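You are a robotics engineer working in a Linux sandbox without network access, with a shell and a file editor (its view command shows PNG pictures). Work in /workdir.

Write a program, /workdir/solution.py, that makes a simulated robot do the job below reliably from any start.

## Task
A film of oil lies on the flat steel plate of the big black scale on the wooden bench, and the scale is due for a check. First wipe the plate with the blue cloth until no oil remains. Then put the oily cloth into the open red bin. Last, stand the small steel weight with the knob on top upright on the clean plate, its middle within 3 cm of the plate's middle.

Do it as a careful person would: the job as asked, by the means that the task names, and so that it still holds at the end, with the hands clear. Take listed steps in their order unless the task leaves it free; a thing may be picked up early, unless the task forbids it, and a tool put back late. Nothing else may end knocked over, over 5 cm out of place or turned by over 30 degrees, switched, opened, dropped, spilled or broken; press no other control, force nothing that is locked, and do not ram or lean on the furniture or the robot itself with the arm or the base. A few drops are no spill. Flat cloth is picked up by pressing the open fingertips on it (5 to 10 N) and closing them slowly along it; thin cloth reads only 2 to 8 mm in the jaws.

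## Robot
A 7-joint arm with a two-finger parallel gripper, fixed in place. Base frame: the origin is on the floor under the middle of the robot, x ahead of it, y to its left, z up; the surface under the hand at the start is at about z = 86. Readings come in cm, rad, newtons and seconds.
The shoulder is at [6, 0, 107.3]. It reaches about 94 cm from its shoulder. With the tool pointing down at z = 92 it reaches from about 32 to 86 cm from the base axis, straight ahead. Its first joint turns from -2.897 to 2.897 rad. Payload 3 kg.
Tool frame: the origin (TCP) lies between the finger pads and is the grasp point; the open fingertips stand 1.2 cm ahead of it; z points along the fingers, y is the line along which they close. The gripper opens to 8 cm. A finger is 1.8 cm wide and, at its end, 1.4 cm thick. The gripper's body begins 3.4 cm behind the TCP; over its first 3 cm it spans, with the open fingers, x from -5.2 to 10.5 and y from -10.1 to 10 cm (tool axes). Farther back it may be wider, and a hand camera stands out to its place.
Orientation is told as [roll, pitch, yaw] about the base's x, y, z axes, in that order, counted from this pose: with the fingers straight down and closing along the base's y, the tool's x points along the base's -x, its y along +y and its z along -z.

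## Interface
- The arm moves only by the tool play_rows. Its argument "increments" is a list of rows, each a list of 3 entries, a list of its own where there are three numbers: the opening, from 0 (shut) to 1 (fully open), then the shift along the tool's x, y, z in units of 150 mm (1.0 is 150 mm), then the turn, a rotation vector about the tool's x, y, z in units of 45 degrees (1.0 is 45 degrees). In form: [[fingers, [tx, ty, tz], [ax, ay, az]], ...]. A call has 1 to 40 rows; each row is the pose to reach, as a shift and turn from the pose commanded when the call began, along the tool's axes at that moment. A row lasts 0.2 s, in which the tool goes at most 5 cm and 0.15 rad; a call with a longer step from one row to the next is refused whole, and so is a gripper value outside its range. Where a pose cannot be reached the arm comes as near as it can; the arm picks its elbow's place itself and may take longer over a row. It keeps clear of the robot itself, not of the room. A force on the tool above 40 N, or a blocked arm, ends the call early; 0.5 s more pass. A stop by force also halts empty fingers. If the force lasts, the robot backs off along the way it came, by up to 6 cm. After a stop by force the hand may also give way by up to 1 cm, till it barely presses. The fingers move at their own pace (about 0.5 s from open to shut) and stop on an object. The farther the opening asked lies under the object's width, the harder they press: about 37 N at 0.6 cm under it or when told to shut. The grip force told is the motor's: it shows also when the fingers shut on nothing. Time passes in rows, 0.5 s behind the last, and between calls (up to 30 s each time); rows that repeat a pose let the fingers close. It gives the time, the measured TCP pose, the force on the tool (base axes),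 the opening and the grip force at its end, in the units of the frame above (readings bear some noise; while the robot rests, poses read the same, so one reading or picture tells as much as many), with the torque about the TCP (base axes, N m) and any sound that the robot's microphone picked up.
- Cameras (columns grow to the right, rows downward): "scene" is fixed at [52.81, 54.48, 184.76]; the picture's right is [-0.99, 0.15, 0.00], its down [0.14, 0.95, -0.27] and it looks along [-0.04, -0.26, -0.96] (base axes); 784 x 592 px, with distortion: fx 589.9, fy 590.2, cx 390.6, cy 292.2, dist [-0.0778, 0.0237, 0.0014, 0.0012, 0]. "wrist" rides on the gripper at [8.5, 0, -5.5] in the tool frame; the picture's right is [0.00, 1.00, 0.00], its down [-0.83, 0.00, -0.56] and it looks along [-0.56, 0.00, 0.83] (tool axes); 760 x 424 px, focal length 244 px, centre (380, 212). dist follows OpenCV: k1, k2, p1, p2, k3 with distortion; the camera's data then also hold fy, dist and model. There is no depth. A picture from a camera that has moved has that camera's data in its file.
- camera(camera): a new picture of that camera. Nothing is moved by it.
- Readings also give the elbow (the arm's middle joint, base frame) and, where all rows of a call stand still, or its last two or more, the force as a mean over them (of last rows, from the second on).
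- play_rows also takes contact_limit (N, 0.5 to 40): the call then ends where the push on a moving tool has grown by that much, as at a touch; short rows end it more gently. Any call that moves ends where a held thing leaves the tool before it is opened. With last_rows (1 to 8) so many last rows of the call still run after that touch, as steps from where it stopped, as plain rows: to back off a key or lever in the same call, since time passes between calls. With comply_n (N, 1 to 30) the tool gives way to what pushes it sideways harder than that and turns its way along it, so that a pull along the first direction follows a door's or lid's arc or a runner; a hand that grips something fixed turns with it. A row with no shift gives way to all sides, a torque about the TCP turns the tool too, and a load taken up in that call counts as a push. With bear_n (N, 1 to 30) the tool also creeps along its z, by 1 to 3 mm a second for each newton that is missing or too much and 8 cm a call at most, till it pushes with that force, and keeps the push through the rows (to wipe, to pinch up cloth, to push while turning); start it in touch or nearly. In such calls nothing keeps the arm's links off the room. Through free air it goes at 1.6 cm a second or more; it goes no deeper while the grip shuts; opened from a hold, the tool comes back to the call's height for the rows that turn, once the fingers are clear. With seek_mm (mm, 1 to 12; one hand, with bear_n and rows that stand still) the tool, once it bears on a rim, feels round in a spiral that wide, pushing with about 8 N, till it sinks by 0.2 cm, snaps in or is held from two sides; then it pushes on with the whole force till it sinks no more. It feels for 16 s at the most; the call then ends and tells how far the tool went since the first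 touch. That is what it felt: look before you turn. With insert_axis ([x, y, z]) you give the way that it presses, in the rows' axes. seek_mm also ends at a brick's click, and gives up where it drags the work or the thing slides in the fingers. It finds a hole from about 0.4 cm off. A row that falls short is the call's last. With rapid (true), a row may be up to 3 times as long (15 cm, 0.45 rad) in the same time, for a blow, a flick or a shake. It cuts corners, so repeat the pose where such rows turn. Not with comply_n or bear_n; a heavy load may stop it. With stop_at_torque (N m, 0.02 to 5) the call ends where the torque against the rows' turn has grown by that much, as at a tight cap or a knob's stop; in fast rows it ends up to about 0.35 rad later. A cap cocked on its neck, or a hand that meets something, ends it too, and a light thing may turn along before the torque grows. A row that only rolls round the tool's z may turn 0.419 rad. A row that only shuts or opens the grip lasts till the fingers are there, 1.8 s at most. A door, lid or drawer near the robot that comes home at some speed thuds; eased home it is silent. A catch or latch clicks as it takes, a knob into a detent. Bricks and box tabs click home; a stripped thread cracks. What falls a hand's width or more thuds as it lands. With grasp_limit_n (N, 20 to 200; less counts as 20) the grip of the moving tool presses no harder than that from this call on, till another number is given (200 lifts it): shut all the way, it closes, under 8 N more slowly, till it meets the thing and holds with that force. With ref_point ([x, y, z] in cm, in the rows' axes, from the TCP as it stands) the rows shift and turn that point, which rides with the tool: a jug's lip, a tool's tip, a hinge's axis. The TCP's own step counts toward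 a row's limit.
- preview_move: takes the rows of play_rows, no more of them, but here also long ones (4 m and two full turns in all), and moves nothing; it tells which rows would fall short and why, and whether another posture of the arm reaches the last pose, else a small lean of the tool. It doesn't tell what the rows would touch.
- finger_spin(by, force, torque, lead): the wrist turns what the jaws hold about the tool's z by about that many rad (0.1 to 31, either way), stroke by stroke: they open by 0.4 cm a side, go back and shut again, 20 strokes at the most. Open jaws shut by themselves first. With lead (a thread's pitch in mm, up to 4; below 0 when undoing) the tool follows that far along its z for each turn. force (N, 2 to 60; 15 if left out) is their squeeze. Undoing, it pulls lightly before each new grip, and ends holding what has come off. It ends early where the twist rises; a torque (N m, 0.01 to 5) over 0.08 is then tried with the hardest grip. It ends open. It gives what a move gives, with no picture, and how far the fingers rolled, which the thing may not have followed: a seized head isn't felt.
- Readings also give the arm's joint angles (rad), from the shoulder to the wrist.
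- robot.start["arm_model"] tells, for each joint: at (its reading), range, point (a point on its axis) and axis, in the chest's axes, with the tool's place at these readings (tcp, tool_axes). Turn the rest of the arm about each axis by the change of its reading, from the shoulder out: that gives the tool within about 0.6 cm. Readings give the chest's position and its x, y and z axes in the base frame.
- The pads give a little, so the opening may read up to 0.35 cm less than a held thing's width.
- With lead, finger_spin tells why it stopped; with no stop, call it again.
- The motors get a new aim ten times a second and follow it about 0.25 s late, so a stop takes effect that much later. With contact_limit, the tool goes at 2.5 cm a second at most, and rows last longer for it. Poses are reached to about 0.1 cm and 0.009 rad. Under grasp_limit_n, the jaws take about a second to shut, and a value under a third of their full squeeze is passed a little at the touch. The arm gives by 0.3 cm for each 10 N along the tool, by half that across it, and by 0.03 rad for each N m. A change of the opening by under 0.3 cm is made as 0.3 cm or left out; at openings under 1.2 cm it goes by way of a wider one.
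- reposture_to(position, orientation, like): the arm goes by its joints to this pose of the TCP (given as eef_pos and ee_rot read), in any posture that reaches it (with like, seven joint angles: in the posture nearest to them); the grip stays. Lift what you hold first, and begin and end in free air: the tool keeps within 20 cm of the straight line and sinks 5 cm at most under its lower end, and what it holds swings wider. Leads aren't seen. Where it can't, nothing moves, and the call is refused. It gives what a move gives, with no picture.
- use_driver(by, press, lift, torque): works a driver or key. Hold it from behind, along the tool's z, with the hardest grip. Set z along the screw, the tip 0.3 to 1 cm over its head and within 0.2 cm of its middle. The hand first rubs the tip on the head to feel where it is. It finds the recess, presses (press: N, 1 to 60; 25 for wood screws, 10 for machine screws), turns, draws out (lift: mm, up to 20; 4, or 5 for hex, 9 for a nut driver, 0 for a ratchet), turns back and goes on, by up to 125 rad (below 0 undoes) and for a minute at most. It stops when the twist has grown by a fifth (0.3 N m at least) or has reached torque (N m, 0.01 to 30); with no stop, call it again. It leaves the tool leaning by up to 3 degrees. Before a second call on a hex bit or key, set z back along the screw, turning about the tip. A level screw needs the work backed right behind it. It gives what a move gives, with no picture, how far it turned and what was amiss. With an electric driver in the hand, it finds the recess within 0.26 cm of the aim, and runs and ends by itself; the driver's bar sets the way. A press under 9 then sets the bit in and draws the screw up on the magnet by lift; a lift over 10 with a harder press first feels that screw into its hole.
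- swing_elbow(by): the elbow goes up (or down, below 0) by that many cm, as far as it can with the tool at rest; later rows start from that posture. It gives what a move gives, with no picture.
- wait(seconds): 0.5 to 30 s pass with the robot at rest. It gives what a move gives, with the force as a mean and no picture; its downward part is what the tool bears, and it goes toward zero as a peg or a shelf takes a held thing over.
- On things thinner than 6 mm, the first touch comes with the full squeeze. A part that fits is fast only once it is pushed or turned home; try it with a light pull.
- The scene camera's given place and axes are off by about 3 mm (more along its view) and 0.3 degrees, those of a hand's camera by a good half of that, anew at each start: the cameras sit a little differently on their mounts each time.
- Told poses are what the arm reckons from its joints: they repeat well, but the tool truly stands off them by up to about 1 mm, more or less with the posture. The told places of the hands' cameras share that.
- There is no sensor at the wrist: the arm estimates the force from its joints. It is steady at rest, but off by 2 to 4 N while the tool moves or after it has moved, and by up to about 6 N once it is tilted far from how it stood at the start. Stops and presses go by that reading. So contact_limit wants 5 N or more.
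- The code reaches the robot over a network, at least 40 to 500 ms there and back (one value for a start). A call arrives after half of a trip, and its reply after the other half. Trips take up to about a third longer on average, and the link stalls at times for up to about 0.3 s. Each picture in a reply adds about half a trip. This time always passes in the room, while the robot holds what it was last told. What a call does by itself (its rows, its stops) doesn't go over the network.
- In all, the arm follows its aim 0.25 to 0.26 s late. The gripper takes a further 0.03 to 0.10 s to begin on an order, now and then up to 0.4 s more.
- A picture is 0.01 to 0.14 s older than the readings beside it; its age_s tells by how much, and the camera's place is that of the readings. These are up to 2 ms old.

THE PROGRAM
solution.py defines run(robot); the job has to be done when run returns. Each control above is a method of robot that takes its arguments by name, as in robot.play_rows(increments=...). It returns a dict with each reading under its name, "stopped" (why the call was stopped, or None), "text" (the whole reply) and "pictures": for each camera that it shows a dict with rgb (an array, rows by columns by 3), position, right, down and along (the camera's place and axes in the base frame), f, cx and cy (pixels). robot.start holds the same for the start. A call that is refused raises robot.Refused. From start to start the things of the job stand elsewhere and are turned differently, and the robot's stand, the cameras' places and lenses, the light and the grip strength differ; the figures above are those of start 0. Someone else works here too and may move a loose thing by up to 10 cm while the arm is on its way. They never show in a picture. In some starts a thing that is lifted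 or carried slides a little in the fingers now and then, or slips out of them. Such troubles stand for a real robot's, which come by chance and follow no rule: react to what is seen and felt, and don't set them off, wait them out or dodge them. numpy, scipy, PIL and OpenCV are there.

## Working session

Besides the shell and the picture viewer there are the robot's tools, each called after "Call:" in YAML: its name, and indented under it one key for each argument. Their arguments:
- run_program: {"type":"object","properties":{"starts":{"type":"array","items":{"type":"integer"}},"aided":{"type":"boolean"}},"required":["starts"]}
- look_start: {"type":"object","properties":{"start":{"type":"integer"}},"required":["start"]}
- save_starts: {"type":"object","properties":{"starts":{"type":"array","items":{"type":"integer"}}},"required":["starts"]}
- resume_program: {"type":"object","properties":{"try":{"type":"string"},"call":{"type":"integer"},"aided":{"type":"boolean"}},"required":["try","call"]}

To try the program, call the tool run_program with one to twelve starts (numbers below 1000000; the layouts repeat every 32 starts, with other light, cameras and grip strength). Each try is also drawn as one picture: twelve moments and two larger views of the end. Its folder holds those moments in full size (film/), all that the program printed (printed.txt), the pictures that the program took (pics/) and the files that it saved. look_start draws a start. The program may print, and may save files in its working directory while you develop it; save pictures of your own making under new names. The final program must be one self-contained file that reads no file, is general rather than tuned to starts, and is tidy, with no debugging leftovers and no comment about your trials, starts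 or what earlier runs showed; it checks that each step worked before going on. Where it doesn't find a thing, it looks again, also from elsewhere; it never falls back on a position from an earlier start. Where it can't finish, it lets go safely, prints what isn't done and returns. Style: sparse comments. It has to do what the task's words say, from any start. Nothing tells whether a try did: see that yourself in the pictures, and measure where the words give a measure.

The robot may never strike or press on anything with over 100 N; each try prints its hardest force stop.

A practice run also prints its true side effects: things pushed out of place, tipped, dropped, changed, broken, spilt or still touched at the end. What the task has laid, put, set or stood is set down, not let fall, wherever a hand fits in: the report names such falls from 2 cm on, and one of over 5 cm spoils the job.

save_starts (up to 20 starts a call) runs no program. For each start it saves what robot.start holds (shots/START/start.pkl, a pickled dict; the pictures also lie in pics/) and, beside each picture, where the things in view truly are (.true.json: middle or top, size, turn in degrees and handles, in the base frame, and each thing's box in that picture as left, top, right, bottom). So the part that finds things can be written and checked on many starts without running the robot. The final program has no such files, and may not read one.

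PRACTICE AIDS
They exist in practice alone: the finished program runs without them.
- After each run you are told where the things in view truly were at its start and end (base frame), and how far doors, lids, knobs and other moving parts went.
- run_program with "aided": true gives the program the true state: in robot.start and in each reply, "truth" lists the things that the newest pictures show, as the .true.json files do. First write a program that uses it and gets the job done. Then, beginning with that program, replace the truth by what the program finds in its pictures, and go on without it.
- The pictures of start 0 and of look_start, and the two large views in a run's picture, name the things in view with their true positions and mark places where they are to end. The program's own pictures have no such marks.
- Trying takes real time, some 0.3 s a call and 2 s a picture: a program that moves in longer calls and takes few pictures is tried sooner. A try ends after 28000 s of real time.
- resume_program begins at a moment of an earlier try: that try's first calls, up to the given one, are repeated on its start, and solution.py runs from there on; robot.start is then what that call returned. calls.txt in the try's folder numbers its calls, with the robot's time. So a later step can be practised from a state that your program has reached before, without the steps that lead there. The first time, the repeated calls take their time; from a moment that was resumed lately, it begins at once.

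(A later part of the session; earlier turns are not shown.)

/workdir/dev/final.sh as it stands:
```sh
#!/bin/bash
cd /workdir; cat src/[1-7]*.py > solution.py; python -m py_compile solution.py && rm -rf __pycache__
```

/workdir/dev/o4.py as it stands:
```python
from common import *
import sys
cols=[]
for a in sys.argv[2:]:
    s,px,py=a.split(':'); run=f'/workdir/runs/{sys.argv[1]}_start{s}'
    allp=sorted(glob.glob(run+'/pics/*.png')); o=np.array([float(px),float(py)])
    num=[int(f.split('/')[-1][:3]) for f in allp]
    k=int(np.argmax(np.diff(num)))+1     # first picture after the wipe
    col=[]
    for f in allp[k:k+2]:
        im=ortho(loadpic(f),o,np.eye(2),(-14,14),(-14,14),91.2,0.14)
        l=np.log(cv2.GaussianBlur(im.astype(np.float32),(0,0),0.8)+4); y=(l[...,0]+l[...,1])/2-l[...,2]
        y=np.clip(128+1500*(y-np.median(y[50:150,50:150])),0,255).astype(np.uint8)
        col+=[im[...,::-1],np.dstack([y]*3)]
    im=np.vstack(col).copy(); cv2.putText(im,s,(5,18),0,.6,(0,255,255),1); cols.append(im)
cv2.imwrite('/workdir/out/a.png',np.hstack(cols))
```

```bash
cd /workdir; bash dev/final.sh; for s in 361 410; do grep -n -E "bear_n|find_oil|contact" runs/034_start$s/trace.txt | cut -c1-220; echo; done; cd dev; python o4.py 034 361:41.6:16 393:41.6:16 396:41.6:16 410:40.7:-18.1; cat o3.py; cat t12.py; cat oilset.py
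```

```text
19:8 19.9 [48.18, 45.52, 87.4, 0.56, 0.0, -0.0] F [0.3, -0.2, 2.4] gap 7.99 0.0 q [0.567, 0.492, 0.271, 1.946, -0.194, 0.726, 0.391] {'contact_limit': 6} stopped in row 11: the force on the tool changed by as much as was
20:9 21.3 [48.19, 45.47, 87.38, 0.56, 0.0, 0.0] F [-1.2, -0.6, 7.0] gap 7.99 0.1 q [0.565, 0.492, 0.269, 1.948, -0.194, 0.723, 0.389] {'bear_n': 7} 
21:10 27.8 [48.22, 45.44, 87.39, 0.56, 0.0, 0.0] F [0.4, 0.5, 6.5] gap 0.23 43.8 q [0.565, 0.492, 0.269, 1.95, -0.192, 0.721, 0.389] {'bear_n': 7} 
29:# find_oil (23.625, [41.78, 15.69])
32:18 42.8 [41.83, 15.76, 93.21, -0.0, 0.0, -0.01] F [0.4, -0.1, 3.5] gap 0.23 44.1 q [0.351, -0.227, 0.07, 2.733, 0.017, 0.635, 0.407] {'contact_limit': 6} stopped in row 10: the force on the tool changed by as much as 
33:19 45.6 [41.78, 15.64, 92.69, -0.0, -0.0, 0.0] F [-1.0, -0.7, 6.6] gap 0.23 44.8 q [0.351, -0.215, 0.065, 2.738, 0.028, 0.618, 0.393] {'bear_n': 7} 
37:23 53.4 [49.67, 24.22, 92.88, -0.0, 0.0, -0.0] F [-1.3, 0.0, 3.4] gap 0.23 43.8 q [0.361, 0.073, 0.145, 2.388, -0.017, 0.681, 0.524] {'contact_limit': 6} stopped in row 11: the force on the tool changed by as much as 
38:24 60.1 [49.45, 7.26, 92.8, 0.0, 0.0, -0.0] F [-1.2, 0.6, 5.7] gap 0.23 44.3 q [0.225, -0.079, -0.061, 2.581, -0.016, 0.635, 0.176] {'bear_n': 7} 
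39:25 68.3 [47.69, 9.11, 92.81, -0.0, -0.0, -0.0] F [-2.5, 0.7, 8.2] gap 0.23 44.5 q [0.265, -0.113, -0.051, 2.623, -0.016, 0.634, 0.229] {'bear_n': 7} 
40:26 76.3 [38.26, 18.84, 92.81, 0.0, 0.0, 0.01] F [3.4, -0.3, 6.2] gap 0.23 43.7 q [0.412, -0.274, 0.126, 2.794, 0.063, 0.616, 0.482] {'bear_n': 7} 
41:27 79.5 [41.06, 15.74, 92.81, 0.0, -0.0, -0.0] F [-0.3, 2.1, 6.6] gap 0.23 44.1 q [0.354, -0.236, 0.072, 2.756, 0.031, 0.625, 0.396] {'bear_n': 7} 
45:31 87.3 [49.6, 24.25, 92.97, 0.0, 0.0, -0.0] F [0.4, 0.2, 4.4] gap 0.23 44.3 q [0.36, 0.072, 0.148, 2.388, -0.023, 0.684, 0.522] {'contact_limit': 6} stopped in row 11: the force on the tool changed by as much as was 
46:32 94.1 [32.51, 24.44, 92.86, -0.01, -0.0, 0.0] F [-0.6, -2.0, 6.4] gap 0.23 44.1 q [0.443, -0.325, 0.333, 2.824, 0.183, 0.637, 0.616] {'bear_n': 7} 
47:33 102.3 [34.53, 22.26, 92.83, 0.0, 0.0, 0.0] F [-0.5, -2.3, 6.5] gap 0.23 44.1 q [0.351, -0.325, 0.347, 2.824, 0.185, 0.632, 0.529] {'bear_n': 7} 
48:34 110.9 [38.79, 13.46, 92.83, -0.0, 0.01, 0.0] F [4.0, -0.9, 8.8] gap 0.23 43.7 q [0.188, -0.342, 0.225, 2.852, 0.129, 0.62, 0.298] {'bear_n': 7} 
49:35 113.2 [41.14, 15.67, 92.84, -0.0, -0.0, 0.0] F [2.9, -1.2, 6.4] gap 0.23 43.8 q [0.182, -0.243, 0.253, 2.754, 0.106, 0.627, 0.342] {'bear_n': 7} 
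57:# find_oil (0.0, '')
64:45 133.7 [28.44, 45.14, 91.0, 0.19, -0.1, 0.21] F [0.6, 0.2, 1.2] gap 0.23 44.3 q [0.511, 0.11, 0.576, 2.471, 0.293, 0.45, 0.63] {'contact_limit': 10} 
84:56 151.6 [73.25, 26.08, 89.37, -0.0, 0.55, 0.0] F [-0.6, -0.6, 2.6] gap 5.61 0.0 q [0.384, 0.602, -0.051, 1.843, -0.728, 0.229, 1.026] {'contact_limit': 8} 
88:60 164.2 [41.34, 15.57, 94.56, 2.36, -0.39, 0.39] F [0.3, 0.8, 0.6] gap 2.71 43.6 q [-0.234, -0.12, 0.459, 2.538, 0.579, 1.115, -2.513] {'contact_limit': 5} stopped in row 12: the force on the tool changed by as much 

19:8 20.3 [66.38, -1.71, 87.39, -0.55, 0.0, -0.0] F [0.3, -2.2, 1.6] gap 7.99 0.0 q [-0.302, 0.452, 0.281, 2.014, -0.192, 0.698, 0.653] {'contact_limit': 6} stopped in row 11: the force on the tool changed by as much as 
20:9 21.6 [66.39, -1.71, 87.36, -0.55, 0.0, -0.0] F [-1.0, -2.4, 7.1] gap 7.99 0.0 q [-0.302, 0.452, 0.281, 2.014, -0.194, 0.695, 0.654] {'bear_n': 7} 
21:10 25.6 [66.41, -1.75, 87.36, -0.55, 0.0, 0.0] F [1.6, -1.4, 8.2] gap 0.26 18.2 q [-0.302, 0.454, 0.281, 2.011, -0.188, 0.7, 0.648] {'bear_n': 7} 
29:# find_oil (23.09375, [40.75, -18.35])
32:18 40.7 [40.86, -18.39, 92.91, -0.78, 0.0, -0.0] F [-1.7, 0.0, 3.8] gap 0.26 17.8 q [-0.48, -0.211, -0.007, 2.728, -0.003, 0.625, 0.295] {'contact_limit': 6} stopped in row 11: the force on the tool changed by as much
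33:19 43.4 [40.7, -18.39, 92.87, -0.79, -0.0, 0.0] F [0.5, -0.4, 6.7] gap 0.26 18.3 q [-0.482, -0.211, -0.007, 2.728, -0.003, 0.63, 0.302] {'bear_n': 7} 
37:23 50.9 [52.52, -17.89, 93.3, -0.79, 0.0, -0.0] F [1.1, -0.4, 4.5] gap 0.26 17.8 q [-0.414, 0.061, 0.047, 2.391, -0.009, 0.684, 0.428] {'contact_limit': 6} stopped in row 10: the force on the tool changed by as much a
38:24 57.7 [40.42, -29.76, 92.89, -0.78, -0.0, -0.0] F [-1.8, 0.3, 7.6] gap 0.26 18.6 q [-0.513, -0.04, -0.199, 2.531, -0.021, 0.653, 0.086] {'bear_n': 7} 
39:25 65.8 [40.56, -27.24, 92.86, -0.79, 0.0, 0.0] F [-1.3, 0.4, 8.3] gap 0.26 18.0 q [-0.433, -0.082, -0.239, 2.581, -0.028, 0.642, 0.138] {'bear_n': 7} 
40:26 73.8 [40.5, -13.61, 92.89, -0.79, 0.0, 0.0] F [2.3, -2.9, 5.9] gap 0.26 18.3 q [-0.283, -0.283, -0.101, 2.8, -0.044, 0.621, 0.442] {'bear_n': 7} 
41:27 77.0 [40.43, -17.77, 92.86, -0.79, 0.0, 0.0] F [0.5, 1.7, 6.3] gap 0.26 18.2 q [-0.321, -0.232, -0.166, 2.747, -0.059, 0.625, 0.351] {'bear_n': 7} 
45:31 85.0 [52.49, -17.86, 92.96, -0.78, 0.0, -0.0] F [1.7, -0.2, 4.2] gap 0.26 18.1 q [-0.269, 0.066, -0.096, 2.393, 0.01, 0.677, 0.41] {'contact_limit': 6} stopped in row 11: the force on the tool changed by as much as
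46:32 91.7 [40.51, -5.73, 92.79, -0.78, 0.0, 0.0] F [-1.4, -3.1, 5.9] gap 0.26 18.0 q [-0.218, -0.347, 0.061, 2.864, 0.038, 0.623, 0.593] {'bear_n': 7} 
47:33 99.9 [40.51, -8.6, 92.78, -0.79, -0.0, -0.0] F [-2.1, -1.9, 7.2] gap 0.26 18.0 q [-0.29, -0.325, 0.052, 2.843, 0.023, 0.625, 0.531] {'bear_n': 7} 
48:34 108.6 [37.14, -17.9, 92.8, -0.78, 0.0, 0.0] F [1.2, -3.0, 6.2] gap 0.26 18.4 q [-0.438, -0.316, -0.093, 2.834, -0.047, 0.623, 0.295] {'bear_n': 7} 
49:35 110.9 [40.47, -17.82, 92.77, -0.78, 0.0, 0.0] F [0.4, -3.2, 7.5] gap 0.26 18.5 q [-0.41, -0.225, -0.072, 2.747, -0.026, 0.62, 0.325] {'bear_n': 7} 
57:# find_oil (0.0, '')
64:45 133.3 [49.53, 11.18, 90.52, 0.84, 0.06, 0.18] F [0.9, -1.7, 3.9] gap 0.26 18.6 q [0.234, -0.019, 0.005, 2.618, 0.372, 0.471, -0.93] {'contact_limit': 10} 
84:56 153.2 [54.7, -7.92, 88.61, 1.04, -0.18, -0.3] F [1.1, 1.2, 2.2] gap 5.61 0.0 q [-0.129, 0.218, 0.049, 2.293, -0.442, 0.84, -0.792] {'contact_limit': 8} 
88:60 163.2 [40.46, -17.91, 93.78, 0.26, -0.33, -0.09] F [1.0, -0.3, 0.8] gap 2.77 20.9 q [-0.297, -0.112, -0.101, 2.543, -0.267, 1.004, -0.48] {'contact_limit': 5} stopped in row 15: the force on the tool changed by as 

from common import *
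import sys
# usage: o3.py RUN start:px:py ...   -> first / scene after wipe / last wrist picture of the plate, with yellowness
cols=[]
for a in sys.argv[2:]:
    s,px,py=a.split(':'); run=f'/workdir/runs/{sys.argv[1]}_start{s}'
    w=sorted(glob.glob(run+'/pics/*wrist.png')); o=np.array([float(px),float(py)])
    col=[]
    for f in (w[1],w[-1]):
        im=ortho(loadpic(f),o,np.eye(2),(-14,14),(-14,14),91.2,0.14)
        l=np.log(cv2.GaussianBlur(im.astype(np.float32),(0,0),0.8)+4); y=(l[...,0]+l[...,1])/2-l[...,2]
        y=np.clip(128+1500*(y-np.median(y[50:150,50:150])),0,255).astype(np.uint8)
        col+=[im[...,::-1],np.dstack([y]*3)]
    im=np.vstack(col).copy(); cv2.putText(im,s,(5,18),0,.6,(0,255,255),1); cols.append(im)
cv2.imwrite('/workdir/out/a.png',np.hstack(cols))
from oilset import *
import sys
E={e[0][4:]:e for e in pickle.load(open('oilset.pkl','rb'))}
cols=[]
for a in sys.argv[1:]:
    n,which,x,y=a.split(':'); _,m,pre,post=E['start'+n]; R=turned(m[2]); col=[]
    for f in (pre if which=='pre' else post):
        im=ortho(loadpic(f),m[:2]+R@[float(x),float(y)],R,(-3,3),(-3,3),91.2,0.03)
        a=np.clip(im[...,::-1].astype(np.float32)*1.5,0,255).astype(np.uint8).copy(); cv2.putText(a,n+which,(5,18),0,.6,(0,255,255),1)
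        cv2.circle(a,(100,100),12,(255,0,255),1); col.append(a)
    cols.append(np.vstack(col))
cv2.imwrite('/workdir/out/a.png',np.hstack(cols))
from common import *
import sol,os
from sol import *
class H(sol.Arm):
    def __init__(s,p):
        A=np.array([[0,1,0],[-.83,0,-.56],[-.56,0,.83]]); A/=np.linalg.norm(A,axis=1,keepdims=True)
        s.R=np.array([p['right'],p['down'],p['along']]).T@A; s.P=p['position']-s.R@CAMERA
    rotation=property(lambda s:s.R); position=property(lambda s:s.P); gap=0.4
def shot(f):
    p=loadpic(f); return Shot(p,H(p).solids('wrist'))
def entries(pattern):
    out=[]
    for run in sorted(glob.glob(f'/workdir/runs/{pattern}_start*')):
        fs=sorted(glob.glob(run+'/pics/*wrist.png')); num=[int(f.split('/')[-1][:3]) for f in fs]
        k=int(np.argmax(np.diff(num)))+1
        if np.diff(num).max()<25: continue
        first=shot(fs[1]); pl=find_plate(first,first.position[:2]+8*np.r_[H(first.camera).R[:2,0]]*-1,20)
        if pl is None: print('no plate',run); continue
        seen=[np.r_[pl.xy,pl.yaw]]
        for f in fs[k-2:k+2]:
            q=find_plate(shot(f),pl.xy,3)
            if q: seen.append(np.r_[q.xy,pl.yaw+wrapped(q.yaw-pl.yaw,np.pi/2)])
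        m=np.median(seen,0); out.append((run.split('/')[-1],m,fs[k-2:k],fs[k:k+2]))
    return out
if __name__=='__main__':
    E=sum([entries(p) for p in ('011','014','015','021','026','027','028')],[])
    pickle.dump(E,open('oilset.pkl','wb')); print(len(E))
```

View /workdir/out/a.png

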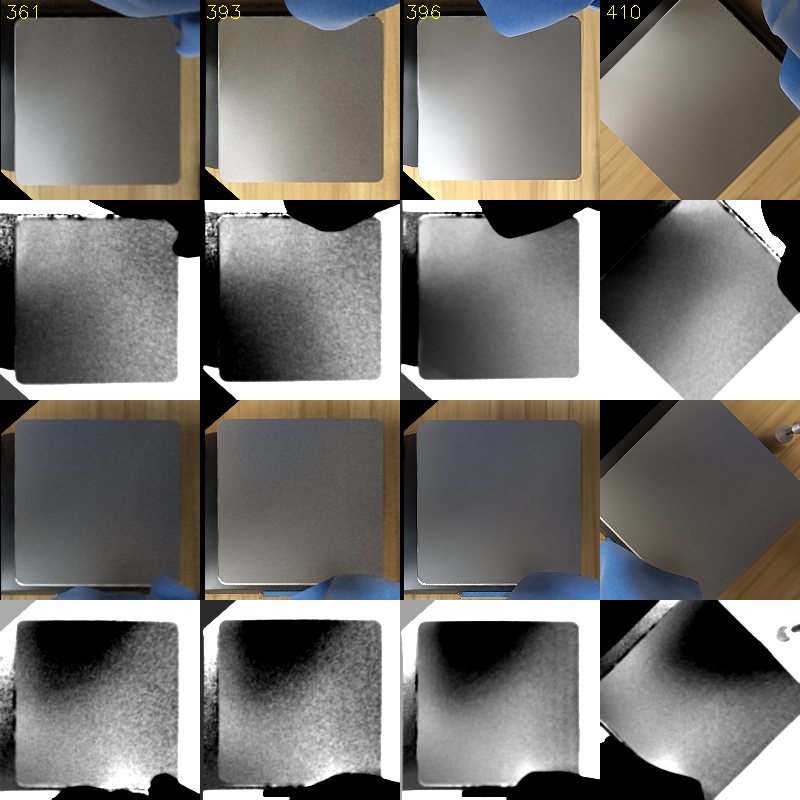

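```bash
cd /workdir; bash dev/final.sh; grep -c -E "open\(|pickle|truth" solution.py; md5sum solution.py
```

```text
0
804ae77ced46b734c06b84ade3582d0f  solution.py
```

Call:
run_program:
  starts: [417,418,420,421,423,424,426,427,429,430,433,434]

```text
start 417: the program ran to its end; ended at 175 s after 71 calls; force stops 0; side effects: none; picture: runs/035_start417/film.png
truly, at the start (base frame, cm): microfiber cloth middle [53.2, 55.8, 86.1], its own corners [[43.4, 66.1, 86.2], [42.9, 46.6, 86.1], [62.1, 45.9, 86.1], [63.1, 65.5, 86.1]], 100% lying open; reject bin middle [32.2, 59.8, 88.7], turned 27.0 degrees; check weight middle [66.0, 36.9, 88.7], turned -53.0 degrees; postal scale pan top top [46.6, 26.0, 91.2], turned -90.0 degrees; magnifier lamp head middle [14.0, 65.4, 120.7], turned to 0.1 degrees (shut -45.0, open 45.0); postal scale power switch middle [31.1, 35.4, 89.2], turned to -9.0 degrees (shut -9.0, open 9.0); safety goggles middle [-1.0, 63.0, 89.7], turned 0.0 degrees; postal scale tare button middle [31.3, 16.8, 89.1], slid to -0.0 (shut 0.0, open 0.2); postal scale pan middle [46.6, 26.0, 90.9], slid to 0.0 (shut -0.1, open 0.9)
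truly, at the end (base frame, cm): microfiber cloth middle [31.8, 59.2, 88.1], its own corners [[26.5, 62.7, 86.4], [30.8, 53.5, 86.5], [35.4, 59.3, 86.6], [35.7, 64.1, 86.4]], 23% lying open; reject bin middle [32.2, 59.8, 88.7], turned 27.0 degrees; check weight middle [46.4, 25.9, 93.9], turned -46.0 degrees; postal scale pan top top [46.6, 26.0, 91.2], turned -90.0 degrees; postal scale pan middle [46.6, 26.0, 90.9], slid to 0.01 (shut -0.1, open 0.9); postal scale middle [43.1, 25.5, 87.7], turned -90.0 degrees; postal scale power switch middle [31.1, 35.4, 89.2], turned to -9.0 degrees (shut -9.0, open 9.0); postal scale tare button middle [31.3, 16.8, 89.1], slid to -0.0 (shut 0.0, open 0.2); insert press power switch middle [80.6, 18.5, 90.8], turned to -9.0 degrees (shut -9.0, open 9.0); insert press ram middle [80.0, 7.0, 113.6], slid to -0.0 (shut -0.2, open 7.2); sensor housing middle [55.0, -5.0, 87.2], turned -107.0 degrees; insert press sliding jig middle [77.7, 7.0, 88.2], slid to 0.0 (shut 0.0, open 10.0); hardware cabinet springs drawer middle [90.2, 31.0, 108.8], slid to 0.0 (shut 0.0, open 12.5); hardware cabinet clips drawer middle [90.2, 31.0, 102.0], slid to 0.0 (shut 0.0, open 12.5); nut middle [86.0, 41.5, 94.1], turned -90.0 degrees; washer middle [89.5, 31.0, 93.9], turned -90.0 degrees
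truly, parts that move: magnifier lamp head turns from -45 (shut) to 45 (open) degrees: 0.1 at the start, 0.1 to 0.1 on the way, 0.1 at the end; postal scale power switch turns from -9 (shut) to 9 (open) degrees: -9 at the start, -9 to -9 on the way, -9 at the end; postal scale tare button slides from 0 (shut) to 2 (open) mm: -0 at the start, -0 to -0 on the way, -0 at the end; postal scale pan slides from -1 (shut) to 9 (open) mm: 0 at the start, 0 to 0.6 on the way, 0.1 at the end; insert press ram slides from -2 (shut) to 72 (open) mm: -0 at the start, -0 to -0 on the way, -0 at the end; insert press power switch turns from -9 (shut) to 9 (open) degrees: -9 at the start, -9 to -9 on the way, -9 at the end; color fan deck purple leaf turns from -80 (shut) to 80 (open) degrees: 42 at the start, 42 to 42 on the way, 42 at the end; color fan deck pink leaf turns from -80 (shut) to 80 (open) degrees: 30 at the start, 30 to 30 on the way, 30 at the end
The plate is wiped, the cloth is in the bin and the weight stands on the plate.

start 418: the program ran to its end; ended at 239 s after 100 calls; force stops 0; side effects: none; picture: runs/035_start418/film.png
truly, at the start (base frame, cm): microfiber cloth middle [58.2, 45.8, 86.1], its own corners [[48.4, 56.1, 86.2], [47.9, 36.6, 86.1], [67.1, 35.9, 86.1], [68.1, 55.5, 86.1]], 100% lying open; reject bin middle [37.6, 50.7, 88.7], turned 124.0 degrees; check weight middle [78.1, 41.3, 88.7], turned 136.0 degrees; postal scale pan top top [51.6, 16.0, 91.2], turned -90.0 degrees; magnifier lamp head middle [19.0, 55.4, 120.7], turned to 0.1 degrees (shut -45.0, open 45.0); postal scale power switch middle [36.1, 25.4, 89.2], turned to -9.0 degrees (shut -9.0, open 9.0); color fan deck purple leaf middle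 [50.2, 62.3, 89.1], turned to 42.0 degrees (shut -80.0, open 80.0); color fan deck pink leaf middle [49.3, 63.2, 88.8], turned to 30.0 degrees (shut -80.0, open 80.0)
truly, at the end (base frame, cm): microfiber cloth middle [38.7, 51.3, 88.2], its own corners [[36.7, 54.2, 86.5], [41.0, 44.4, 86.4], [38.4, 49.1, 86.4], [35.8, 55.3, 86.9]], 21% lying open; reject bin middle [37.6, 50.7, 88.7], turned 124.0 degrees; check weight middle [51.8, 16.0, 93.9], turned -173.0 degrees; postal scale pan top top [51.6, 16.0, 91.2], turned -90.0 degrees; postal scale pan middle [51.6, 16.0, 90.9], slid to 0.01 (shut -0.1, open 0.9); postal scale middle [48.1, 15.6, 87.7], turned -90.0 degrees; postal scale power switch middle [36.1, 25.4, 89.2], turned to -9.0 degrees (shut -9.0, open 9.0); insert press power switch middle [85.6, 8.5, 90.8], turned to -9.0 degrees (shut -9.0, open 9.0); insert press ram middle [85.0, -3.0, 113.6], slid to -0.0 (shut -0.2, open 7.2); sensor housing middle [60.0, -15.0, 87.2], turned -107.0 degrees; insert press sliding jig middle [82.7, -3.0, 88.2], slid to 0.0 (shut 0.0, open 10.0); star knob middle [91.5, 31.5, 101.8], turned -6.0 degrees; hardware cabinet springs drawer middle [95.2, 21.0, 108.8], slid to 0.0 (shut 0.0, open 12.5); hardware cabinet clips drawer middle [95.2, 21.0, 102.0], slid to 0.0 (shut 0.0, open 12.5); nut middle [91.0, 31.5, 94.1], turned -90.0 degrees; hardware cabinet washers drawer middle [95.2, 21.0, 95.2], slid to 0.0 (shut 0.0, open 12.5)
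truly, parts that move: magnifier lamp head turns from -45 (shut) to 45 (open) degrees: 0.1 at the start, 0.1 to 0.6 on the way, 0.6 at the end; postal scale power switch turns from -9 (shut) to 9 (open) degrees: -9 at the start, -9 to -9 on the way, -9 at the end; color fan deck purple leaf turns from -80 (shut) to 80 (open) degrees: 42 at the start, 42 to 42 on the way, 42 at the end; color fan deck pink leaf turns from -80 (shut) to 80 (open) degrees: 30 at the start, 30 to 30 on the way, 30 at the end; postal scale pan slides from -1 (shut) to 9 (open) mm: 0 at the start, 0 to 0.7 on the way, 0.1 at the end; postal scale tare button slides from 0 (shut) to 2 (open) mm: -0 at the start, -0 to -0 on the way, -0 at the end; insert press ram slides from -2 (shut) to 72 (open) mm: -0 at the start, -0 to -0 on the way, -0 at the end; insert press power switch turns from -9 (shut) to 9 (open) degrees: -9 at the start, -9 to -9 on the way, -9 at the end
Trying again: the weight slipped out
The plate is wiped, the cloth is in the bin and the weight stands on the plate.

start 420: the program ran to its end; ended at 267 s after 118 calls; force stops 0; side effects: none; picture: runs/035_start420/film.png
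truly, at the start (base frame, cm): microfiber cloth middle [58.2, 55.8, 86.1], its own corners [[48.4, 66.1, 86.2], [47.9, 46.6, 86.1], [67.1, 45.9, 86.1], [68.1, 65.5, 86.1]], 100% lying open; reject bin middle [37.7, 51.8, 88.7], turned -57.0 degrees; check weight middle [76.8, 55.8, 88.7], turned -148.0 degrees; postal scale pan top top [51.6, 26.0, 91.2], turned -90.0 degrees; postal scale tare button middle [36.3, 16.8, 89.1], slid to -0.0 (shut 0.0, open 0.2); postal scale pan middle [51.6, 26.0, 90.9], slid to 0.0 (shut -0.1, open 0.9); postal scale middle [48.1, 25.5, 87.7], turned -90.0 degrees; postal scale power switch middle [36.1, 35.4, 89.2], turned to -9.0 degrees (shut -9.0, open 9.0); sensor housing middle [60.0, -5.0, 87.2], turned -107.0 degrees
truly, at the end (base frame, cm): microfiber cloth middle [38.3, 51.9, 88.0], its own corners [[36.5, 49.1, 86.6], [38.6, 46.0, 86.5], [35.1, 52.1, 86.5], [34.0, 56.5, 86.5]], 23% lying open; reject bin middle [37.7, 51.8, 88.7], turned -57.0 degrees; check weight middle [79.4, 64.9, 88.7], turned -144.0 degrees; postal scale pan top top [51.6, 26.0, 91.2], turned -90.0 degrees; sensor housing middle [60.0, -5.0, 87.2], turned -107.0 degrees; sensor housing middle [60.0, -12.0, 87.2], turned -101.0 degrees; insert press ram middle [85.0, 7.0, 113.6], slid to -0.0 (shut -0.2, open 7.2); idler wheel middle [60.0, -22.0, 86.8], turned -90.0 degrees; arbor press ram middle [85.0, -22.0, 110.7], slid to 0.0 (shut -0.2, open 7.2); insert press sliding jig middle [82.7, 7.0, 88.2], slid to 0.0 (shut 0.0, open 10.0); idler wheel middle [60.0, -28.5, 86.8], turned -90.0 degrees; arbor press sliding jig middle [82.7, -22.0, 88.2], slid to 0.0 (shut 0.0, open 10.0); insert press power switch middle [85.6, 18.5, 90.8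], turned to -9.0 degrees (shut -9.0, open 9.0); postal scale pan middle [51.6, 26.0, 90.9], slid to -0.0 (shut -0.1, open 0.9); postal scale middle [48.1, 25.6, 87.7], turned -90.0 degrees; postal scale tare button middle [36.3, 16.8, 89.1], slid to -0.0 (shut 0.0, open 0.2)
truly, parts that move: postal scale tare button slides from 0 (shut) to 2 (open) mm: -0 at the start, -0 to -0 on the way, -0 at the end; postal scale pan slides from -1 (shut) to 9 (open) mm: 0 at the start, 0 to 0.5 on the way, -0 at the end; postal scale power switch turns from -9 (shut) to 9 (open) degrees: -9 at the start, -9 to -9 on the way, -9 at the end; insert press ram slides from -2 (shut) to 72 (open) mm: -0 at the start, -0 to -0 on the way, -0 at the end; insert press power switch turns from -9 (shut) to 9 (open) degrees: -9 at the start, -9 to -9 on the way, -9 at the end; color fan deck purple leaf turns from -80 (shut) to 80 (open) degrees: 42 at the start, 42 to 42 on the way, 42 at the end; color fan deck pink leaf turns from -80 (shut) to 80 (open) degrees: 30 at the start, 30 to 30 on the way, 30 at the end; color fan deck red leaf turns from -80 (shut) to 80 (open) degrees: 18 at the start, 18 to 18 on the way, 18 at the end
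Trying again: the weight is not where it was seen
Stopped: the weight was not found. Not done: standing the weight on the plate.

start 421: the program ran to its end; ended at 235 s after 104 calls; force stops 0; side effects: none; picture: runs/035_start421/film.png
truly, at the start (base frame, cm): microfiber cloth middle [53.2, 50.8, 86.1], its own corners [[43.4, 61.1, 86.2], [42.9, 41.6, 86.1], [62.1, 40.9, 86.1], [63.1, 60.5, 86.1]], 100% lying open; reject bin middle [32.5, 49.8, 88.7], turned 79.0 degrees; check weight middle [71.8, 44.0, 88.7], turned 176.0 degrees; postal scale pan top top [46.6, 21.0, 91.2], turned -90.0 degrees; postal scale pan middle [46.6, 21.0, 90.9], slid to 0.0 (shut -0.1, open 0.9); postal scale tare button middle [31.3, 11.8, 89.1], slid to -0.0 (shut 0.0, open 0.2); postal scale middle [43.1, 20.5, 87.7], turned -90.0 degrees; postal scale power switch middle [31.1, 30.4, 89.2], turned to -9.0 degrees (shut -9.0, open 9.0); sensor housing middle [55.0, -10.0, 87.2], turned -107.0 degrees; insert press ram middle [80.0, 2.0, 113.6], slid to -0.0 (shut -0.2, open 7.2); insert press lever middle [80.9, -3.8, 124.7], turned to -0.0 degrees (shut 0.0, open 75.0); sensor housing middle [55.0, -17.0, 87.2], turned -101.0 degrees
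truly, at the end (base frame, cm): microfiber cloth middle [32.2, 50.4, 88.2], its own corners [[33.3, 50.4, 86.4], [29.2, 48.5, 86.5], [32.4, 51.1, 86.4], [35.5, 54.7, 86.4]], 20% lying open; reject bin middle [32.5, 49.8, 88.7], turned 79.0 degrees; check weight middle [46.6, 21.3, 93.9], turned -146.0 degrees; postal scale pan top top [46.6, 21.0, 91.2], turned -90.0 degrees; postal scale pan middle [46.6, 21.0, 90.9], slid to 0.01 (shut -0.1, open 0.9); postal scale middle [43.1, 20.5, 87.7], turned -90.0 degrees; postal scale power switch middle [31.1, 30.4, 89.2], turned to -9.0 degrees (shut -9.0, open 9.0); postal scale tare button middle [31.3, 11.8, 89.1], slid to -0.0 (shut 0.0, open 0.2); insert press power switch middle [80.6, 13.5, 90.8], turned to -9.0 degrees (shut -9.0, open 9.0); insert press ram middle [80.0, 2.0, 113.6], slid to -0.0 (shut -0.2, open 7.2); sensor housing middle [55.0, -10.0, 87.2], turned -107.0 degrees; insert press sliding jig middle [77.7, 2.0, 88.2], slid to 0.0 (shut 0.0, open 10.0); hardware cabinet springs drawer middle [90.2, 26.0, 108.8], slid to 0.0 (shut 0.0, open 12.5); hardware cabinet clips drawer middle [90.2, 26.0, 102.0], slid to 0.0 (shut 0.0, open 12.5); nut middle [86.0, 36.5, 94.1], turned -90.0 degrees; washer middle [89.5, 26.0, 93.9], turned -90.0 degrees
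truly, parts that move: postal scale pan slides from -1 (shut) to 9 (open) mm: 0 at the start, 0 to 0.6 on the way, 0.1 at the end; postal scale tare button slides from 0 (shut) to 2 (open) mm: -0 at the start, -0 to -0 on the way, -0 at the end; postal scale power switch turns from -9 (shut) to 9 (open) degrees: -9 at the start, -9 to -9 on the way, -9 at the end; insert press ram slides from -2 (shut) to 72 (open) mm: -0 at the start, -0 to -0 on the way, -0 at the end; insert press lever turns from 0 (shut) to 75 (open) degrees: -0 at the start, -0 to -0 on the way, -0 at the end; insert press power switch turns from -9 (shut) to 9 (open) degrees: -9 at the start, -9 to -9 on the way, -9 at the end; insert press sliding jig slides from 0 (shut) to 100 (open) mm: 0 at the start, 0 to 0 on the way, 0 at the end; color fan deck purple leaf turns from -80 (shut) to 80 (open) degrees: 42 at the start, 42 to 42 on the way, 42 at the end
Trying again: the weight slipped out
Trying again: the weight is not where it was seen
Trying again: the weight slipped out
The plate is wiped, the cloth is in the bin and the weight stands on the plate.

start 423: the program ran to its end; ended at 197 s after 70 calls; force stops 0; side effects: none; picture: runs/035_start423/film.png
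truly, at the start (base frame, cm): microfiber cloth middle [58.2, 55.8, 86.1], its own corners [[48.4, 66.1, 86.2], [47.9, 46.6, 86.1], [67.1, 45.9, 86.1], [68.1, 65.5, 86.1]], 100% lying open; reject bin middle [39.3, 56.6, 88.7], turned -74.0 degrees; check weight middle [72.0, 37.8, 88.7], turned 83.0 degrees; postal scale pan top top [51.6, 26.0, 91.2], turned -90.0 degrees; postal scale tare button middle [36.3, 16.8, 89.1], slid to -0.0 (shut 0.0, open 0.2); postal scale pan middle [51.6, 26.0, 90.9], slid to 0.0 (shut -0.1, open 0.9); postal scale middle [48.1, 25.5, 87.7], turned -90.0 degrees; postal scale power switch middle [36.1, 35.4, 89.2], turned to -9.0 degrees (shut -9.0, open 9.0); sensor housing middle [60.0, -5.0, 87.2], turned -107.0 degrees
truly, at the end (base frame, cm): microfiber cloth middle [39.0, 56.2, 88.0], its own corners [[39.1, 54.2, 86.4], [36.7, 51.1, 86.4], [38.5, 56.7, 86.4], [41.9, 62.0, 86.4]], 22% lying open; reject bin middle [39.3, 56.6, 88.7], turned -74.0 degrees; check weight middle [51.4, 26.0, 93.9], turned 89.0 degrees; postal scale pan top top [51.6, 26.0, 91.2], turned -90.0 degrees; postal scale pan middle [51.6, 26.0, 90.9], slid to 0.01 (shut -0.1, open 0.9); postal scale middle [48.1, 25.5, 87.7], turned -90.0 degrees; postal scale power switch middle [36.1, 35.4, 89.2], turned to -9.0 degrees (shut -9.0, open 9.0); postal scale tare button middle [36.3, 16.8, 89.1], slid to -0.0 (shut 0.0, open 0.2); insert press power switch middle [85.6, 18.5, 90.8], turned to -9.0 degrees (shut -9.0, open 9.0); insert press ram middle [85.0, 7.0, 113.6], slid to -0.0 (shut -0.2, open 7.2); sensor housing middle [60.0, -5.0, 87.2], turned -107.0 degrees; insert press sliding jig middle [82.7, 7.0, 88.2], slid to 0.0 (shut 0.0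, open 10.0); hardware cabinet springs drawer middle [95.2, 31.0, 108.8], slid to 0.0 (shut 0.0, open 12.5); hardware cabinet clips drawer middle [95.2, 31.0, 102.0], slid to 0.0 (shut 0.0, open 12.5); nut middle [91.0, 41.5, 94.1], turned -90.0 degrees; washer middle [94.5, 31.0, 93.9], turned -90.0 degrees
truly, parts that move: postal scale tare button slides from 0 (shut) to 2 (open) mm: -0 at the start, -0 to -0 on the way, -0 at the end; postal scale pan slides from -1 (shut) to 9 (open) mm: 0 at the start, 0 to 0.6 on the way, 0.1 at the end; postal scale power switch turns from -9 (shut) to 9 (open) degrees: -9 at the start, -9 to -9 on the way, -9 at the end; insert press ram slides from -2 (shut) to 72 (open) mm: -0 at the start, -0 to -0 on the way, -0 at the end; insert press power switch turns from -9 (shut) to 9 (open) degrees: -9 at the start, -9 to -9 on the way, -9 at the end; insert press sliding jig slides from 0 (shut) to 100 (open) mm: 0 at the start, 0 to 0 on the way, 0 at the end; color fan deck purple leaf turns from -80 (shut) to 80 (open) degrees: 42 at the start, 42 to 42 on the way, 42 at the end; color fan deck pink leaf turns from -80 (shut) to 80 (open) degrees: 30 at the start, 30 to 30 on the way, 30 at the end
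The plate is wiped, the cloth is in the bin and the weight stands on the plate.

start 424: the program ran to its end; ended at 199 s after 73 calls; force stops 0; side effects: none; picture: runs/035_start424/film.png
truly, at the start (base frame, cm): microfiber cloth middle [53.2, 45.8, 86.1], its own corners [[43.4, 56.1, 86.2], [42.9, 36.6, 86.1], [62.1, 35.9, 86.1], [63.1, 55.5, 86.1]], 100% lying open; reject bin middle [33.8, 43.8, 88.7], turned 93.0 degrees; check weight middle [66.0, 22.0, 88.7], turned 4.0 degrees; postal scale pan top top [46.6, 16.0, 91.2], turned -90.0 degrees; postal scale pan middle [46.6, 16.0, 90.9], slid to 0.0 (shut -0.1, open 0.9); postal scale tare button middle [31.3, 6.8, 89.1], slid to -0.0 (shut 0.0, open 0.2); postal scale middle [43.1, 15.5, 87.7], turned -90.0 degrees; postal scale power switch middle [31.1, 25.4, 89.2], turned to -9.0 degrees (shut -9.0, open 9.0); sensor housing middle [55.0, -15.0, 87.2], turned -107.0 degrees; insert press ram middle [80.0, -3.0, 113.6], slid to -0.0 (shut -0.2, open 7.2)
truly, at the end (base frame, cm): microfiber cloth middle [33.7, 44.5, 88.3], its own corners [[33.2, 47.4, 86.4], [32.4, 40.6, 86.7], [33.0, 40.9, 86.4], [31.6, 46.9, 86.7]], 23% lying open; reject bin middle [33.8, 43.8, 88.7], turned 93.0 degrees; check weight middle [46.5, 16.1, 93.9], turned 4.0 degrees; postal scale pan top top [46.6, 16.0, 91.2], turned -90.0 degrees; postal scale pan middle [46.6, 16.0, 90.9], slid to 0.01 (shut -0.1, open 0.9); postal scale middle [43.1, 15.5, 87.7], turned -90.0 degrees; postal scale power switch middle [31.1, 25.4, 89.2], turned to -9.0 degrees (shut -9.0, open 9.0); postal scale tare button middle [31.3, 6.8, 89.1], slid to -0.0 (shut 0.0, open 0.2); insert press power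 switch middle [80.6, 8.5, 90.8], turned to -9.0 degrees (shut -9.0, open 9.0); insert press ram middle [80.0, -3.0, 113.6], slid to -0.0 (shut -0.2, open 7.2); sensor housing middle [55.0, -15.0, 87.2], turned -107.0 degrees; insert press sliding jig middle [77.7, -3.0, 88.2], slid to 0.0 (shut 0.0, open 10.0); hardware cabinet springs drawer middle [90.2, 21.0, 108.8], slid to 0.0 (shut 0.0, open 12.5); hardware cabinet clips drawer middle [90.2, 21.0, 102.0], slid to 0.0 (shut 0.0, open 12.5); nut middle [86.0, 31.5, 94.1], turned -90.0 degrees; washer middle [89.5, 21.0, 93.9], turned -90.0 degrees
truly, parts that move: postal scale pan slides from -1 (shut) to 9 (open) mm: 0 at the start, 0 to 0.5 on the way, 0.1 at the end; postal scale tare button slides from 0 (shut) to 2 (open) mm: -0 at the start, -0 to -0 on the way, -0 at the end; postal scale power switch turns from -9 (shut) to 9 (open) degrees: -9 at the start, -9 to -9 on the way, -9 at the end; insert press ram slides from -2 (shut) to 72 (open) mm: -0 at the start, -0 to -0 on the way, -0 at the end; insert press power switch turns from -9 (shut) to 9 (open) degrees: -9 at the start, -9 to -9 on the way, -9 at the end; insert press sliding jig slides from 0 (shut) to 100 (open) mm: 0 at the start, 0 to 0 on the way, 0 at the end; hardware cabinet magnets drawer slides from 0 (shut) to 125 (open) mm: 0 at the start, 0 to 0 on the way, 0 at the end; hardware cabinet knobs drawer slides from 0 (shut) to 125 (open) mm: 0 at the start, 0 to 0 on the way, 0 at the end
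The plate is wiped, the cloth is in the bin and the weight stands on the plate.

start 426: the program ran to its end; ended at 178 s after 73 calls; force stops 0; side effects: none; picture: runs/035_start426/film.png
truly, at the start (base frame, cm): microfiber cloth middle [58.2, 45.8, 86.1], its own corners [[48.4, 56.1, 86.2], [47.9, 36.6, 86.1], [67.1, 35.9, 86.1], [68.1, 55.5, 86.1]], 100% lying open; reject bin middle [39.0, 45.6, 88.7], turned -102.0 degrees; check weight middle [75.0, 43.9, 88.7], turned 9.0 degrees; postal scale pan top top [51.6, 16.0, 91.2], turned -90.0 degrees; magnifier lamp head middle [19.0, 55.4, 120.7], turned to 0.1 degrees (shut -45.0, open 45.0); safety goggles middle [4.0, 53.0, 89.7], turned 0.0 degrees; insulating tape middle [-5.0, 40.0, 86.9], turned -90.0 degrees; flux bottle middle [3.0, 70.0, 91.5], turned 0.0 degrees; postal scale power switch middle [36.1, 25.4, 89.2], turned to -9.0 degrees (shut -9.0, open 9.0); bench power supply test fan middle [-10.0, 68.3, 93.6], turned to -0.0 degrees (shut 0.0, open 360.0); magnifier lamp arm middle [19.0, 78.9, 118.7], turned to 0.0 degrees (shut -50.0, open 50.0)
truly, at the end (base frame, cm): microfiber cloth middle [39.0, 45.4, 88.1], its own corners [[37.8, 48.1, 86.4], [34.4, 41.4, 86.4], [40.5, 47.5, 86.4], [41.6, 48.1, 86.6]], 26% lying open; reject bin middle [39.0, 45.6, 88.7], turned -102.0 degrees; check weight middle [51.7, 16.2, 93.9], turned 4.0 degrees; postal scale pan top top [51.6, 16.0, 91.2], turned -90.0 degrees; postal scale pan middle [51.6, 16.0, 90.9], slid to 0.01 (shut -0.1, open 0.9); postal scale middle [48.1, 15.6, 87.7], turned -90.0 degrees; postal scale power switch middle [36.1, 25.4, 89.2], turned to -9.0 degrees (shut -9.0, open 9.0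); postal scale tare button middle [36.3, 6.8, 89.1], slid to -0.0 (shut 0.0, open 0.2); insert press power switch middle [85.6, 8.5, 90.8], turned to -9.0 degrees (shut -9.0, open 9.0); insert press ram middle [85.0, -3.0, 113.6], slid to -0.0 (shut -0.2, open 7.2); sensor housing middle [60.0, -15.0, 87.2], turned -107.0 degrees; insert press sliding jig middle [82.7, -3.0, 88.2], slid to 0.0 (shut 0.0, open 10.0); hardware cabinet springs drawer middle [95.2, 21.0, 108.8], slid to 0.0 (shut 0.0, open 12.5); hardware cabinet clips drawer middle [95.2, 21.0, 102.0], slid to 0.0 (shut 0.0, open 12.5); nut middle [91.0, 31.5, 94.1], turned -90.0 degrees; washer middle [94.5, 21.0, 93.9], turned -90.0 degrees
truly, parts that move: magnifier lamp head turns from -45 (shut) to 45 (open) degrees: 0.1 at the start, 0.1 to 0.4 on the way, 0.4 at the end; postal scale power switch turns from -9 (shut) to 9 (open) degrees: -9 at the start, -9 to -9 on the way, -9 at the end; bench power supply test fan turns from 0 (shut) to 360 (open) degrees: -0 at the start, -0 to -0 on the way, -0 at the end; magnifier lamp arm turns from -50 (shut) to 50 (open) degrees: 0 at the start, 0 to 0 on the way, 0 at the end; postal scale pan slides from -1 (shut) to 9 (open) mm: 0 at the start, 0 to 0.6 on the way, 0.1 at the end; postal scale tare button slides from 0 (shut) to 2 (open) mm: -0 at the start, -0 to -0 on the way, -0 at the end; insert press ram slides from -2 (shut) to 72 (open) mm: -0 at the start, -0 to -0 on the way, -0 at the end; insert press power switch turns from -9 (shut) to 9 (open) degrees: -9 at the start, -9 to -9 on the way, -9 at the end
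The plate is wiped, the cloth is in the bin and the weight stands on the plate.

start 427: the program ran to its end; ended at 187 s after 70 calls; force stops 0; side effects: none; picture: runs/035_start427/film.png
truly, at the start (base frame, cm): microfiber cloth middle [53.2, 50.8, 86.1], its own corners [[43.4, 61.1, 86.2], [42.9, 41.6, 86.1], [62.1, 40.9, 86.1], [63.1, 60.5, 86.1]], 100% lying open; reject bin middle [32.2, 51.0, 88.7], turned -15.0 degrees; check weight middle [64.4, 25.0, 88.7], turned -52.0 degrees; postal scale pan top top [46.6, 21.0, 91.2], turned -90.0 degrees; postal scale power switch middle [31.1, 30.4, 89.2], turned to -9.0 degrees (shut -9.0, open 9.0); postal scale pan middle [46.6, 21.0, 90.9], slid to 0.0 (shut -0.1, open 0.9); postal scale middle [43.1, 20.5, 87.7], turned -90.0 degrees; magnifier lamp head middle [14.0, 60.4, 120.7], turned to 0.1 degrees (shut -45.0, open 45.0); postal scale tare button middle [31.3, 11.8, 89.1], slid to -0.0 (shut 0.0, open 0.2); color fan deck purple leaf middle [45.2, 67.3, 89.1], turned to 42.0 degrees (shut -80.0, open 80.0); color fan deck pink leaf middle [44.3, 68.2, 88.8], turned to 30.0 degrees (shut -80.0, open 80.0); color fan deck red leaf middle [43.6, 69.2, 88.4], turned to 18.0 degrees (shut -80.0, open 80.0)
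truly, at the end (base frame, cm): microfiber cloth middle [31.7, 50.9, 88.4], its own corners [[30.0, 56.9, 86.4], [25.1, 51.4, 86.5], [31.7, 53.7, 86.5], [36.6, 47.8, 86.7]], 24% lying open; reject bin middle [32.2, 51.0, 88.7], turned -15.0 degrees; check weight middle [46.7, 21.3, 93.9], turned -46.0 degrees; postal scale pan top top [46.6, 21.0, 91.2], turned -90.0 degrees; postal scale pan middle [46.6, 21.0, 90.9], slid to 0.01 (shut -0.1, open 0.9); postal scale middle [43.1, 20.5, 87.7], turned -90.0 degrees; postal scale power switch middle [31.1, 30.4, 89.2], turned to -9.0 degrees (shut -9.0, open 9.0); insert press power switch middle [80.6, 13.5, 90.8], turned to -9.0 degrees (shut -9.0, open 9.0); insert press ram middle [80.0, 2.0, 113.6], slid to -0.0 (shut -0.2, open 7.2); sensor housing middle [55.0, -10.0, 87.2], turned -107.0 degrees; washer middle [86.0, 26.0, 93.9], turned -90.0 degrees; insert press sliding jig middle [77.7, 2.0, 88.2], slid to 0.0 (shut 0.0, open 10.0); star knob middle [86.5, 36.5, 101.8], turned -6.0 degrees; hardware cabinet springs drawer middle [90.2, 26.0, 108.8], slid to 0.0 (shut 0.0, open 12.5); hardware cabinet clips drawer middle [90.2, 26.0, 102.0], slid to 0.0 (shut 0.0, open 12.5); nut middle [86.0, 36.5, 94.1], turned -90.0 degrees
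truly, parts that move: postal scale power switch turns from -9 (shut) to 9 (open) degrees: -9 at the start, -9 to -9 on the way, -9 at the end; postal scale pan slides from -1 (shut) to 9 (open) mm: 0 at the start, 0 to 0.5 on the way, 0.1 at the end; magnifier lamp head turns from -45 (shut) to 45 (open) degrees: 0.1 at the start, 0.1 to 0.1 on the way, 0.1 at the end; postal scale tare button slides from 0 (shut) to 2 (open) mm: -0 at the start, -0 to -0 on the way, -0 at the end; color fan deck purple leaf turns from -80 (shut) to 80 (open) degrees: 42 at the start, 42 to 42 on the way, 42 at the end; color fan deck pink leaf turns from -80 (shut) to 80 (open) degrees: 30 at the start, 30 to 30 on the way, 30 at the end; color fan deck red leaf turns from -80 (shut) to 80 (open) degrees: 18 at the start, 18 to 18 on the way, 18 at the end; insert press ram slides from -2 (shut) to 72 (open) mm: -0 at the start, -0 to -0 on the way, -0 at the end
The plate is wiped, the cloth is in the bin and the weight stands on the plate.

start 429: the program ran to its end; ended at 212 s after 85 calls; force stops 0; side effects: none; picture: runs/035_start429/film.png
truly, at the start (base frame, cm): microfiber cloth middle [48.2, 45.8, 86.1], its own corners [[38.4, 56.1, 86.2], [37.9, 36.6, 86.1], [57.1, 35.9, 86.1], [58.1, 55.5, 86.1]], 100% lying open; reject bin middle [26.6, 46.5, 88.7], turned -176.0 degrees; check weight middle [68.7, 47.8, 88.7], turned 32.0 degrees; postal scale pan top top [41.6, 16.0, 91.2], turned -90.0 degrees; magnifier lamp head middle [9.0, 55.4, 120.7], turned to 0.1 degrees (shut -45.0, open 45.0); color fan deck purple leaf middle [40.2, 62.3, 89.1], turned to 42.0 degrees (shut -80.0, open 80.0); color fan deck pink leaf middle [39.3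, 63.2, 88.8], turned to 30.0 degrees (shut -80.0, open 80.0); color fan deck red leaf middle [38.6, 64.2, 88.4], turned to 18.0 degrees (shut -80.0, open 80.0); color fan deck orange leaf middle [38.2, 65.4, 88.1], turned to 6.0 degrees (shut -80.0, open 80.0); color fan deck yellow leaf middle [37.9, 66.6, 87.7], turned to -6.0 degrees (shut -80.0, open 80.0); color fan deck green leaf middle [38.0, 67.9, 87.3], turned to -18.0 degrees (shut -80.0, open 80.0); color fan deck middle [38.0, 66.0, 87.8], turned -80.0 degrees; safety goggles middle [-6.0, 53.0, 89.7], turned 0.0 degrees; postal scale power switch middle [26.1, 25.4, 89.2], turned to -9.0 degrees (shut -9.0, open 9.0); color fan deck teal leaf middle [38.3, 69.1, 87.0], turned to -30.0 degrees (shut -80.0, open 80.0); color fan deck blue leaf middle [38.8, 70.2, 86.6], turned to -42.0 degrees (shut -80.0, open 80.0)
truly, at the end (base frame, cm): microfiber cloth middle [26.8, 47.1, 88.6], its own corners [[24.7, 48.3, 86.4], [24.6, 49.3, 87.2], [28.8, 46.7, 86.5], [31.4, 41.2, 86.5]], 21% lying open; reject bin middle [26.6, 46.5, 88.7], turned -176.0 degrees; check weight middle [41.1, 16.1, 93.9], turned 156.0 degrees; postal scale pan top top [41.6, 16.0, 91.2], turned -90.0 degrees; postal scale pan middle [41.6, 16.0, 90.9], slid to 0.01 (shut -0.1, open 0.9); postal scale middle [38.1, 15.5, 87.7], turned -90.0 degrees; postal scale power switch middle [26.1, 25.4, 89.2], turned to -9.0 degrees (shut -9.0, open 9.0); postal scale tare button middle [26.3, 6.8, 89.1], slid to -0.0 (shut 0.0, open 0.2); insert press ram middle [75.0, -3.0, 113.6], slid to -0.0 (shut -0.2, open 7.2); sensor housing middle [50.0, -15.0, 87.2], turned -107.0 degrees; insert press sliding jig middle [72.7, -3.0, 88.2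], slid to 0.0 (shut 0.0, open 10.0); hardware cabinet springs drawer middle [85.2, 21.0, 108.8], slid to 0.0 (shut 0.0, open 12.5); hardware cabinet clips drawer middle [85.2, 21.0, 102.0], slid to 0.0 (shut 0.0, open 12.5); nut middle [81.0, 31.5, 94.1], turned -90.0 degrees; washer middle [84.5, 21.0, 93.9], turned -90.0 degrees; hardware cabinet washers drawer middle [85.2, 21.0, 95.2], slid to 0.0 (shut 0.0, open 12.5)
truly, parts that move: magnifier lamp head turns from -45 (shut) to 45 (open) degrees: 0.1 at the start, 0.1 to 0.1 on the way, 0.1 at the end; color fan deck purple leaf turns from -80 (shut) to 80 (open) degrees: 42 at the start, 42 to 42 on the way, 42 at the end; color fan deck pink leaf turns from -80 (shut) to 80 (open) degrees: 30 at the start, 30 to 30 on the way, 30 at the end; color fan deck red leaf turns from -80 (shut) to 80 (open) degrees: 18 at the start, 18 to 18 on the way, 18 at the end; color fan deck orange leaf turns from -80 (shut) to 80 (open) degrees: 6 at the start, 6 to 6 on the way, 6 at the end; color fan deck yellow leaf turns from -80 (shut) to 80 (open) degrees: -6 at the start, -6 to -6 on the way, -6 at the end; color fan deck green leaf turns from -80 (shut) to 80 (open) degrees: -18 at the start, -18 to -18 on the way, -18 at the end; postal scale power switch turns from -9 (shut) to 9 (open) degrees: -9 at the start, -9 to -9 on the way, -9 at the end
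Trying again: the weight slipped out
The plate is wiped, the cloth is in the bin and the weight stands on the plate.

start 430: the program ran to its end; ended at 196 s after 73 calls; force stops 0; side effects: none; picture: runs/035_start430/film.png
truly, at the start (base frame, cm): microfiber cloth middle [58.2, 50.8, 86.1], its own corners [[48.4, 61.1, 86.2], [47.9, 41.6, 86.1], [67.1, 40.9, 86.1], [68.1, 60.5, 86.1]], 100% lying open; reject bin middle [38.7, 53.4, 88.7], turned 98.0 degrees; check weight middle [83.8, 45.9, 88.7], turned -146.0 degrees; postal scale pan top top [51.6, 21.0, 91.2], turned -90.0 degrees; postal scale pan middle [51.6, 21.0, 90.9], slid to 0.0 (shut -0.1, open 0.9); postal scale tare button middle [36.3, 11.8, 89.1], slid to -0.0 (shut 0.0, open 0.2); postal scale middle [48.1, 20.5, 87.7], turned -90.0 degrees; postal scale power switch middle [36.1, 30.4, 89.2], turned to -9.0 degrees (shut -9.0, open 9.0); insert press ram middle [85.0, 2.0, 113.6], slid to -0.0 (shut -0.2, open 7.2); insert press lever middle [85.9, -3.8, 124.7], turned to -0.0 degrees (shut 0.0, open 75.0); sensor housing middle [60.0, -10.0, 87.2], turned -107.0 degrees
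truly, at the end (base frame, cm): microfiber cloth middle [38.5, 53.8, 88.1], its own corners [[39.5, 54.6, 86.4], [41.3, 49.0, 86.4], [36.7, 53.8, 86.8], [35.9, 56.6, 87.0]], 23% lying open; reject bin middle [38.7, 53.4, 88.7], turned 98.0 degrees; check weight middle [51.7, 20.8, 93.9], turned 179.0 degrees; postal scale pan top top [51.6, 21.0, 91.2], turned -90.0 degrees; postal scale pan middle [51.6, 21.0, 90.9], slid to 0.01 (shut -0.1, open 0.9); postal scale middle [48.1, 20.5, 87.7], turned -90.0 degrees; postal scale power switch middle [36.1, 30.4, 89.2], turned to -9.0 degrees (shut -9.0, open 9.0); insert press power switch middle [85.6, 13.5, 90.8], turned to -9.0 degrees (shut -9.0, open 9.0); insert press ram middle [85.0, 2.0, 113.6], slid to -0.0 (shut -0.2, open 7.2); sensor housing middle [60.0, -10.0, 87.2], turned -107.0 degrees; insert press sliding jig middle [82.7, 2.0, 88.2], slid to 0.0 (shut 0.0, open 10.0); star knob middle [91.5, 36.5, 101.8], turned -6.0 degrees; hardware cabinet springs drawer middle [95.2, 26.0, 108.8], slid to 0.0 (shut 0.0, open 12.5); hardware cabinet clips drawer middle [95.2, 26.0, 102.0], slid to 0.0 (shut 0.0, open 12.5); nut middle [91.0, 36.5, 94.1], turned -90.0 degrees; washer middle [94.5, 26.0, 93.9], turned -90.0 degrees
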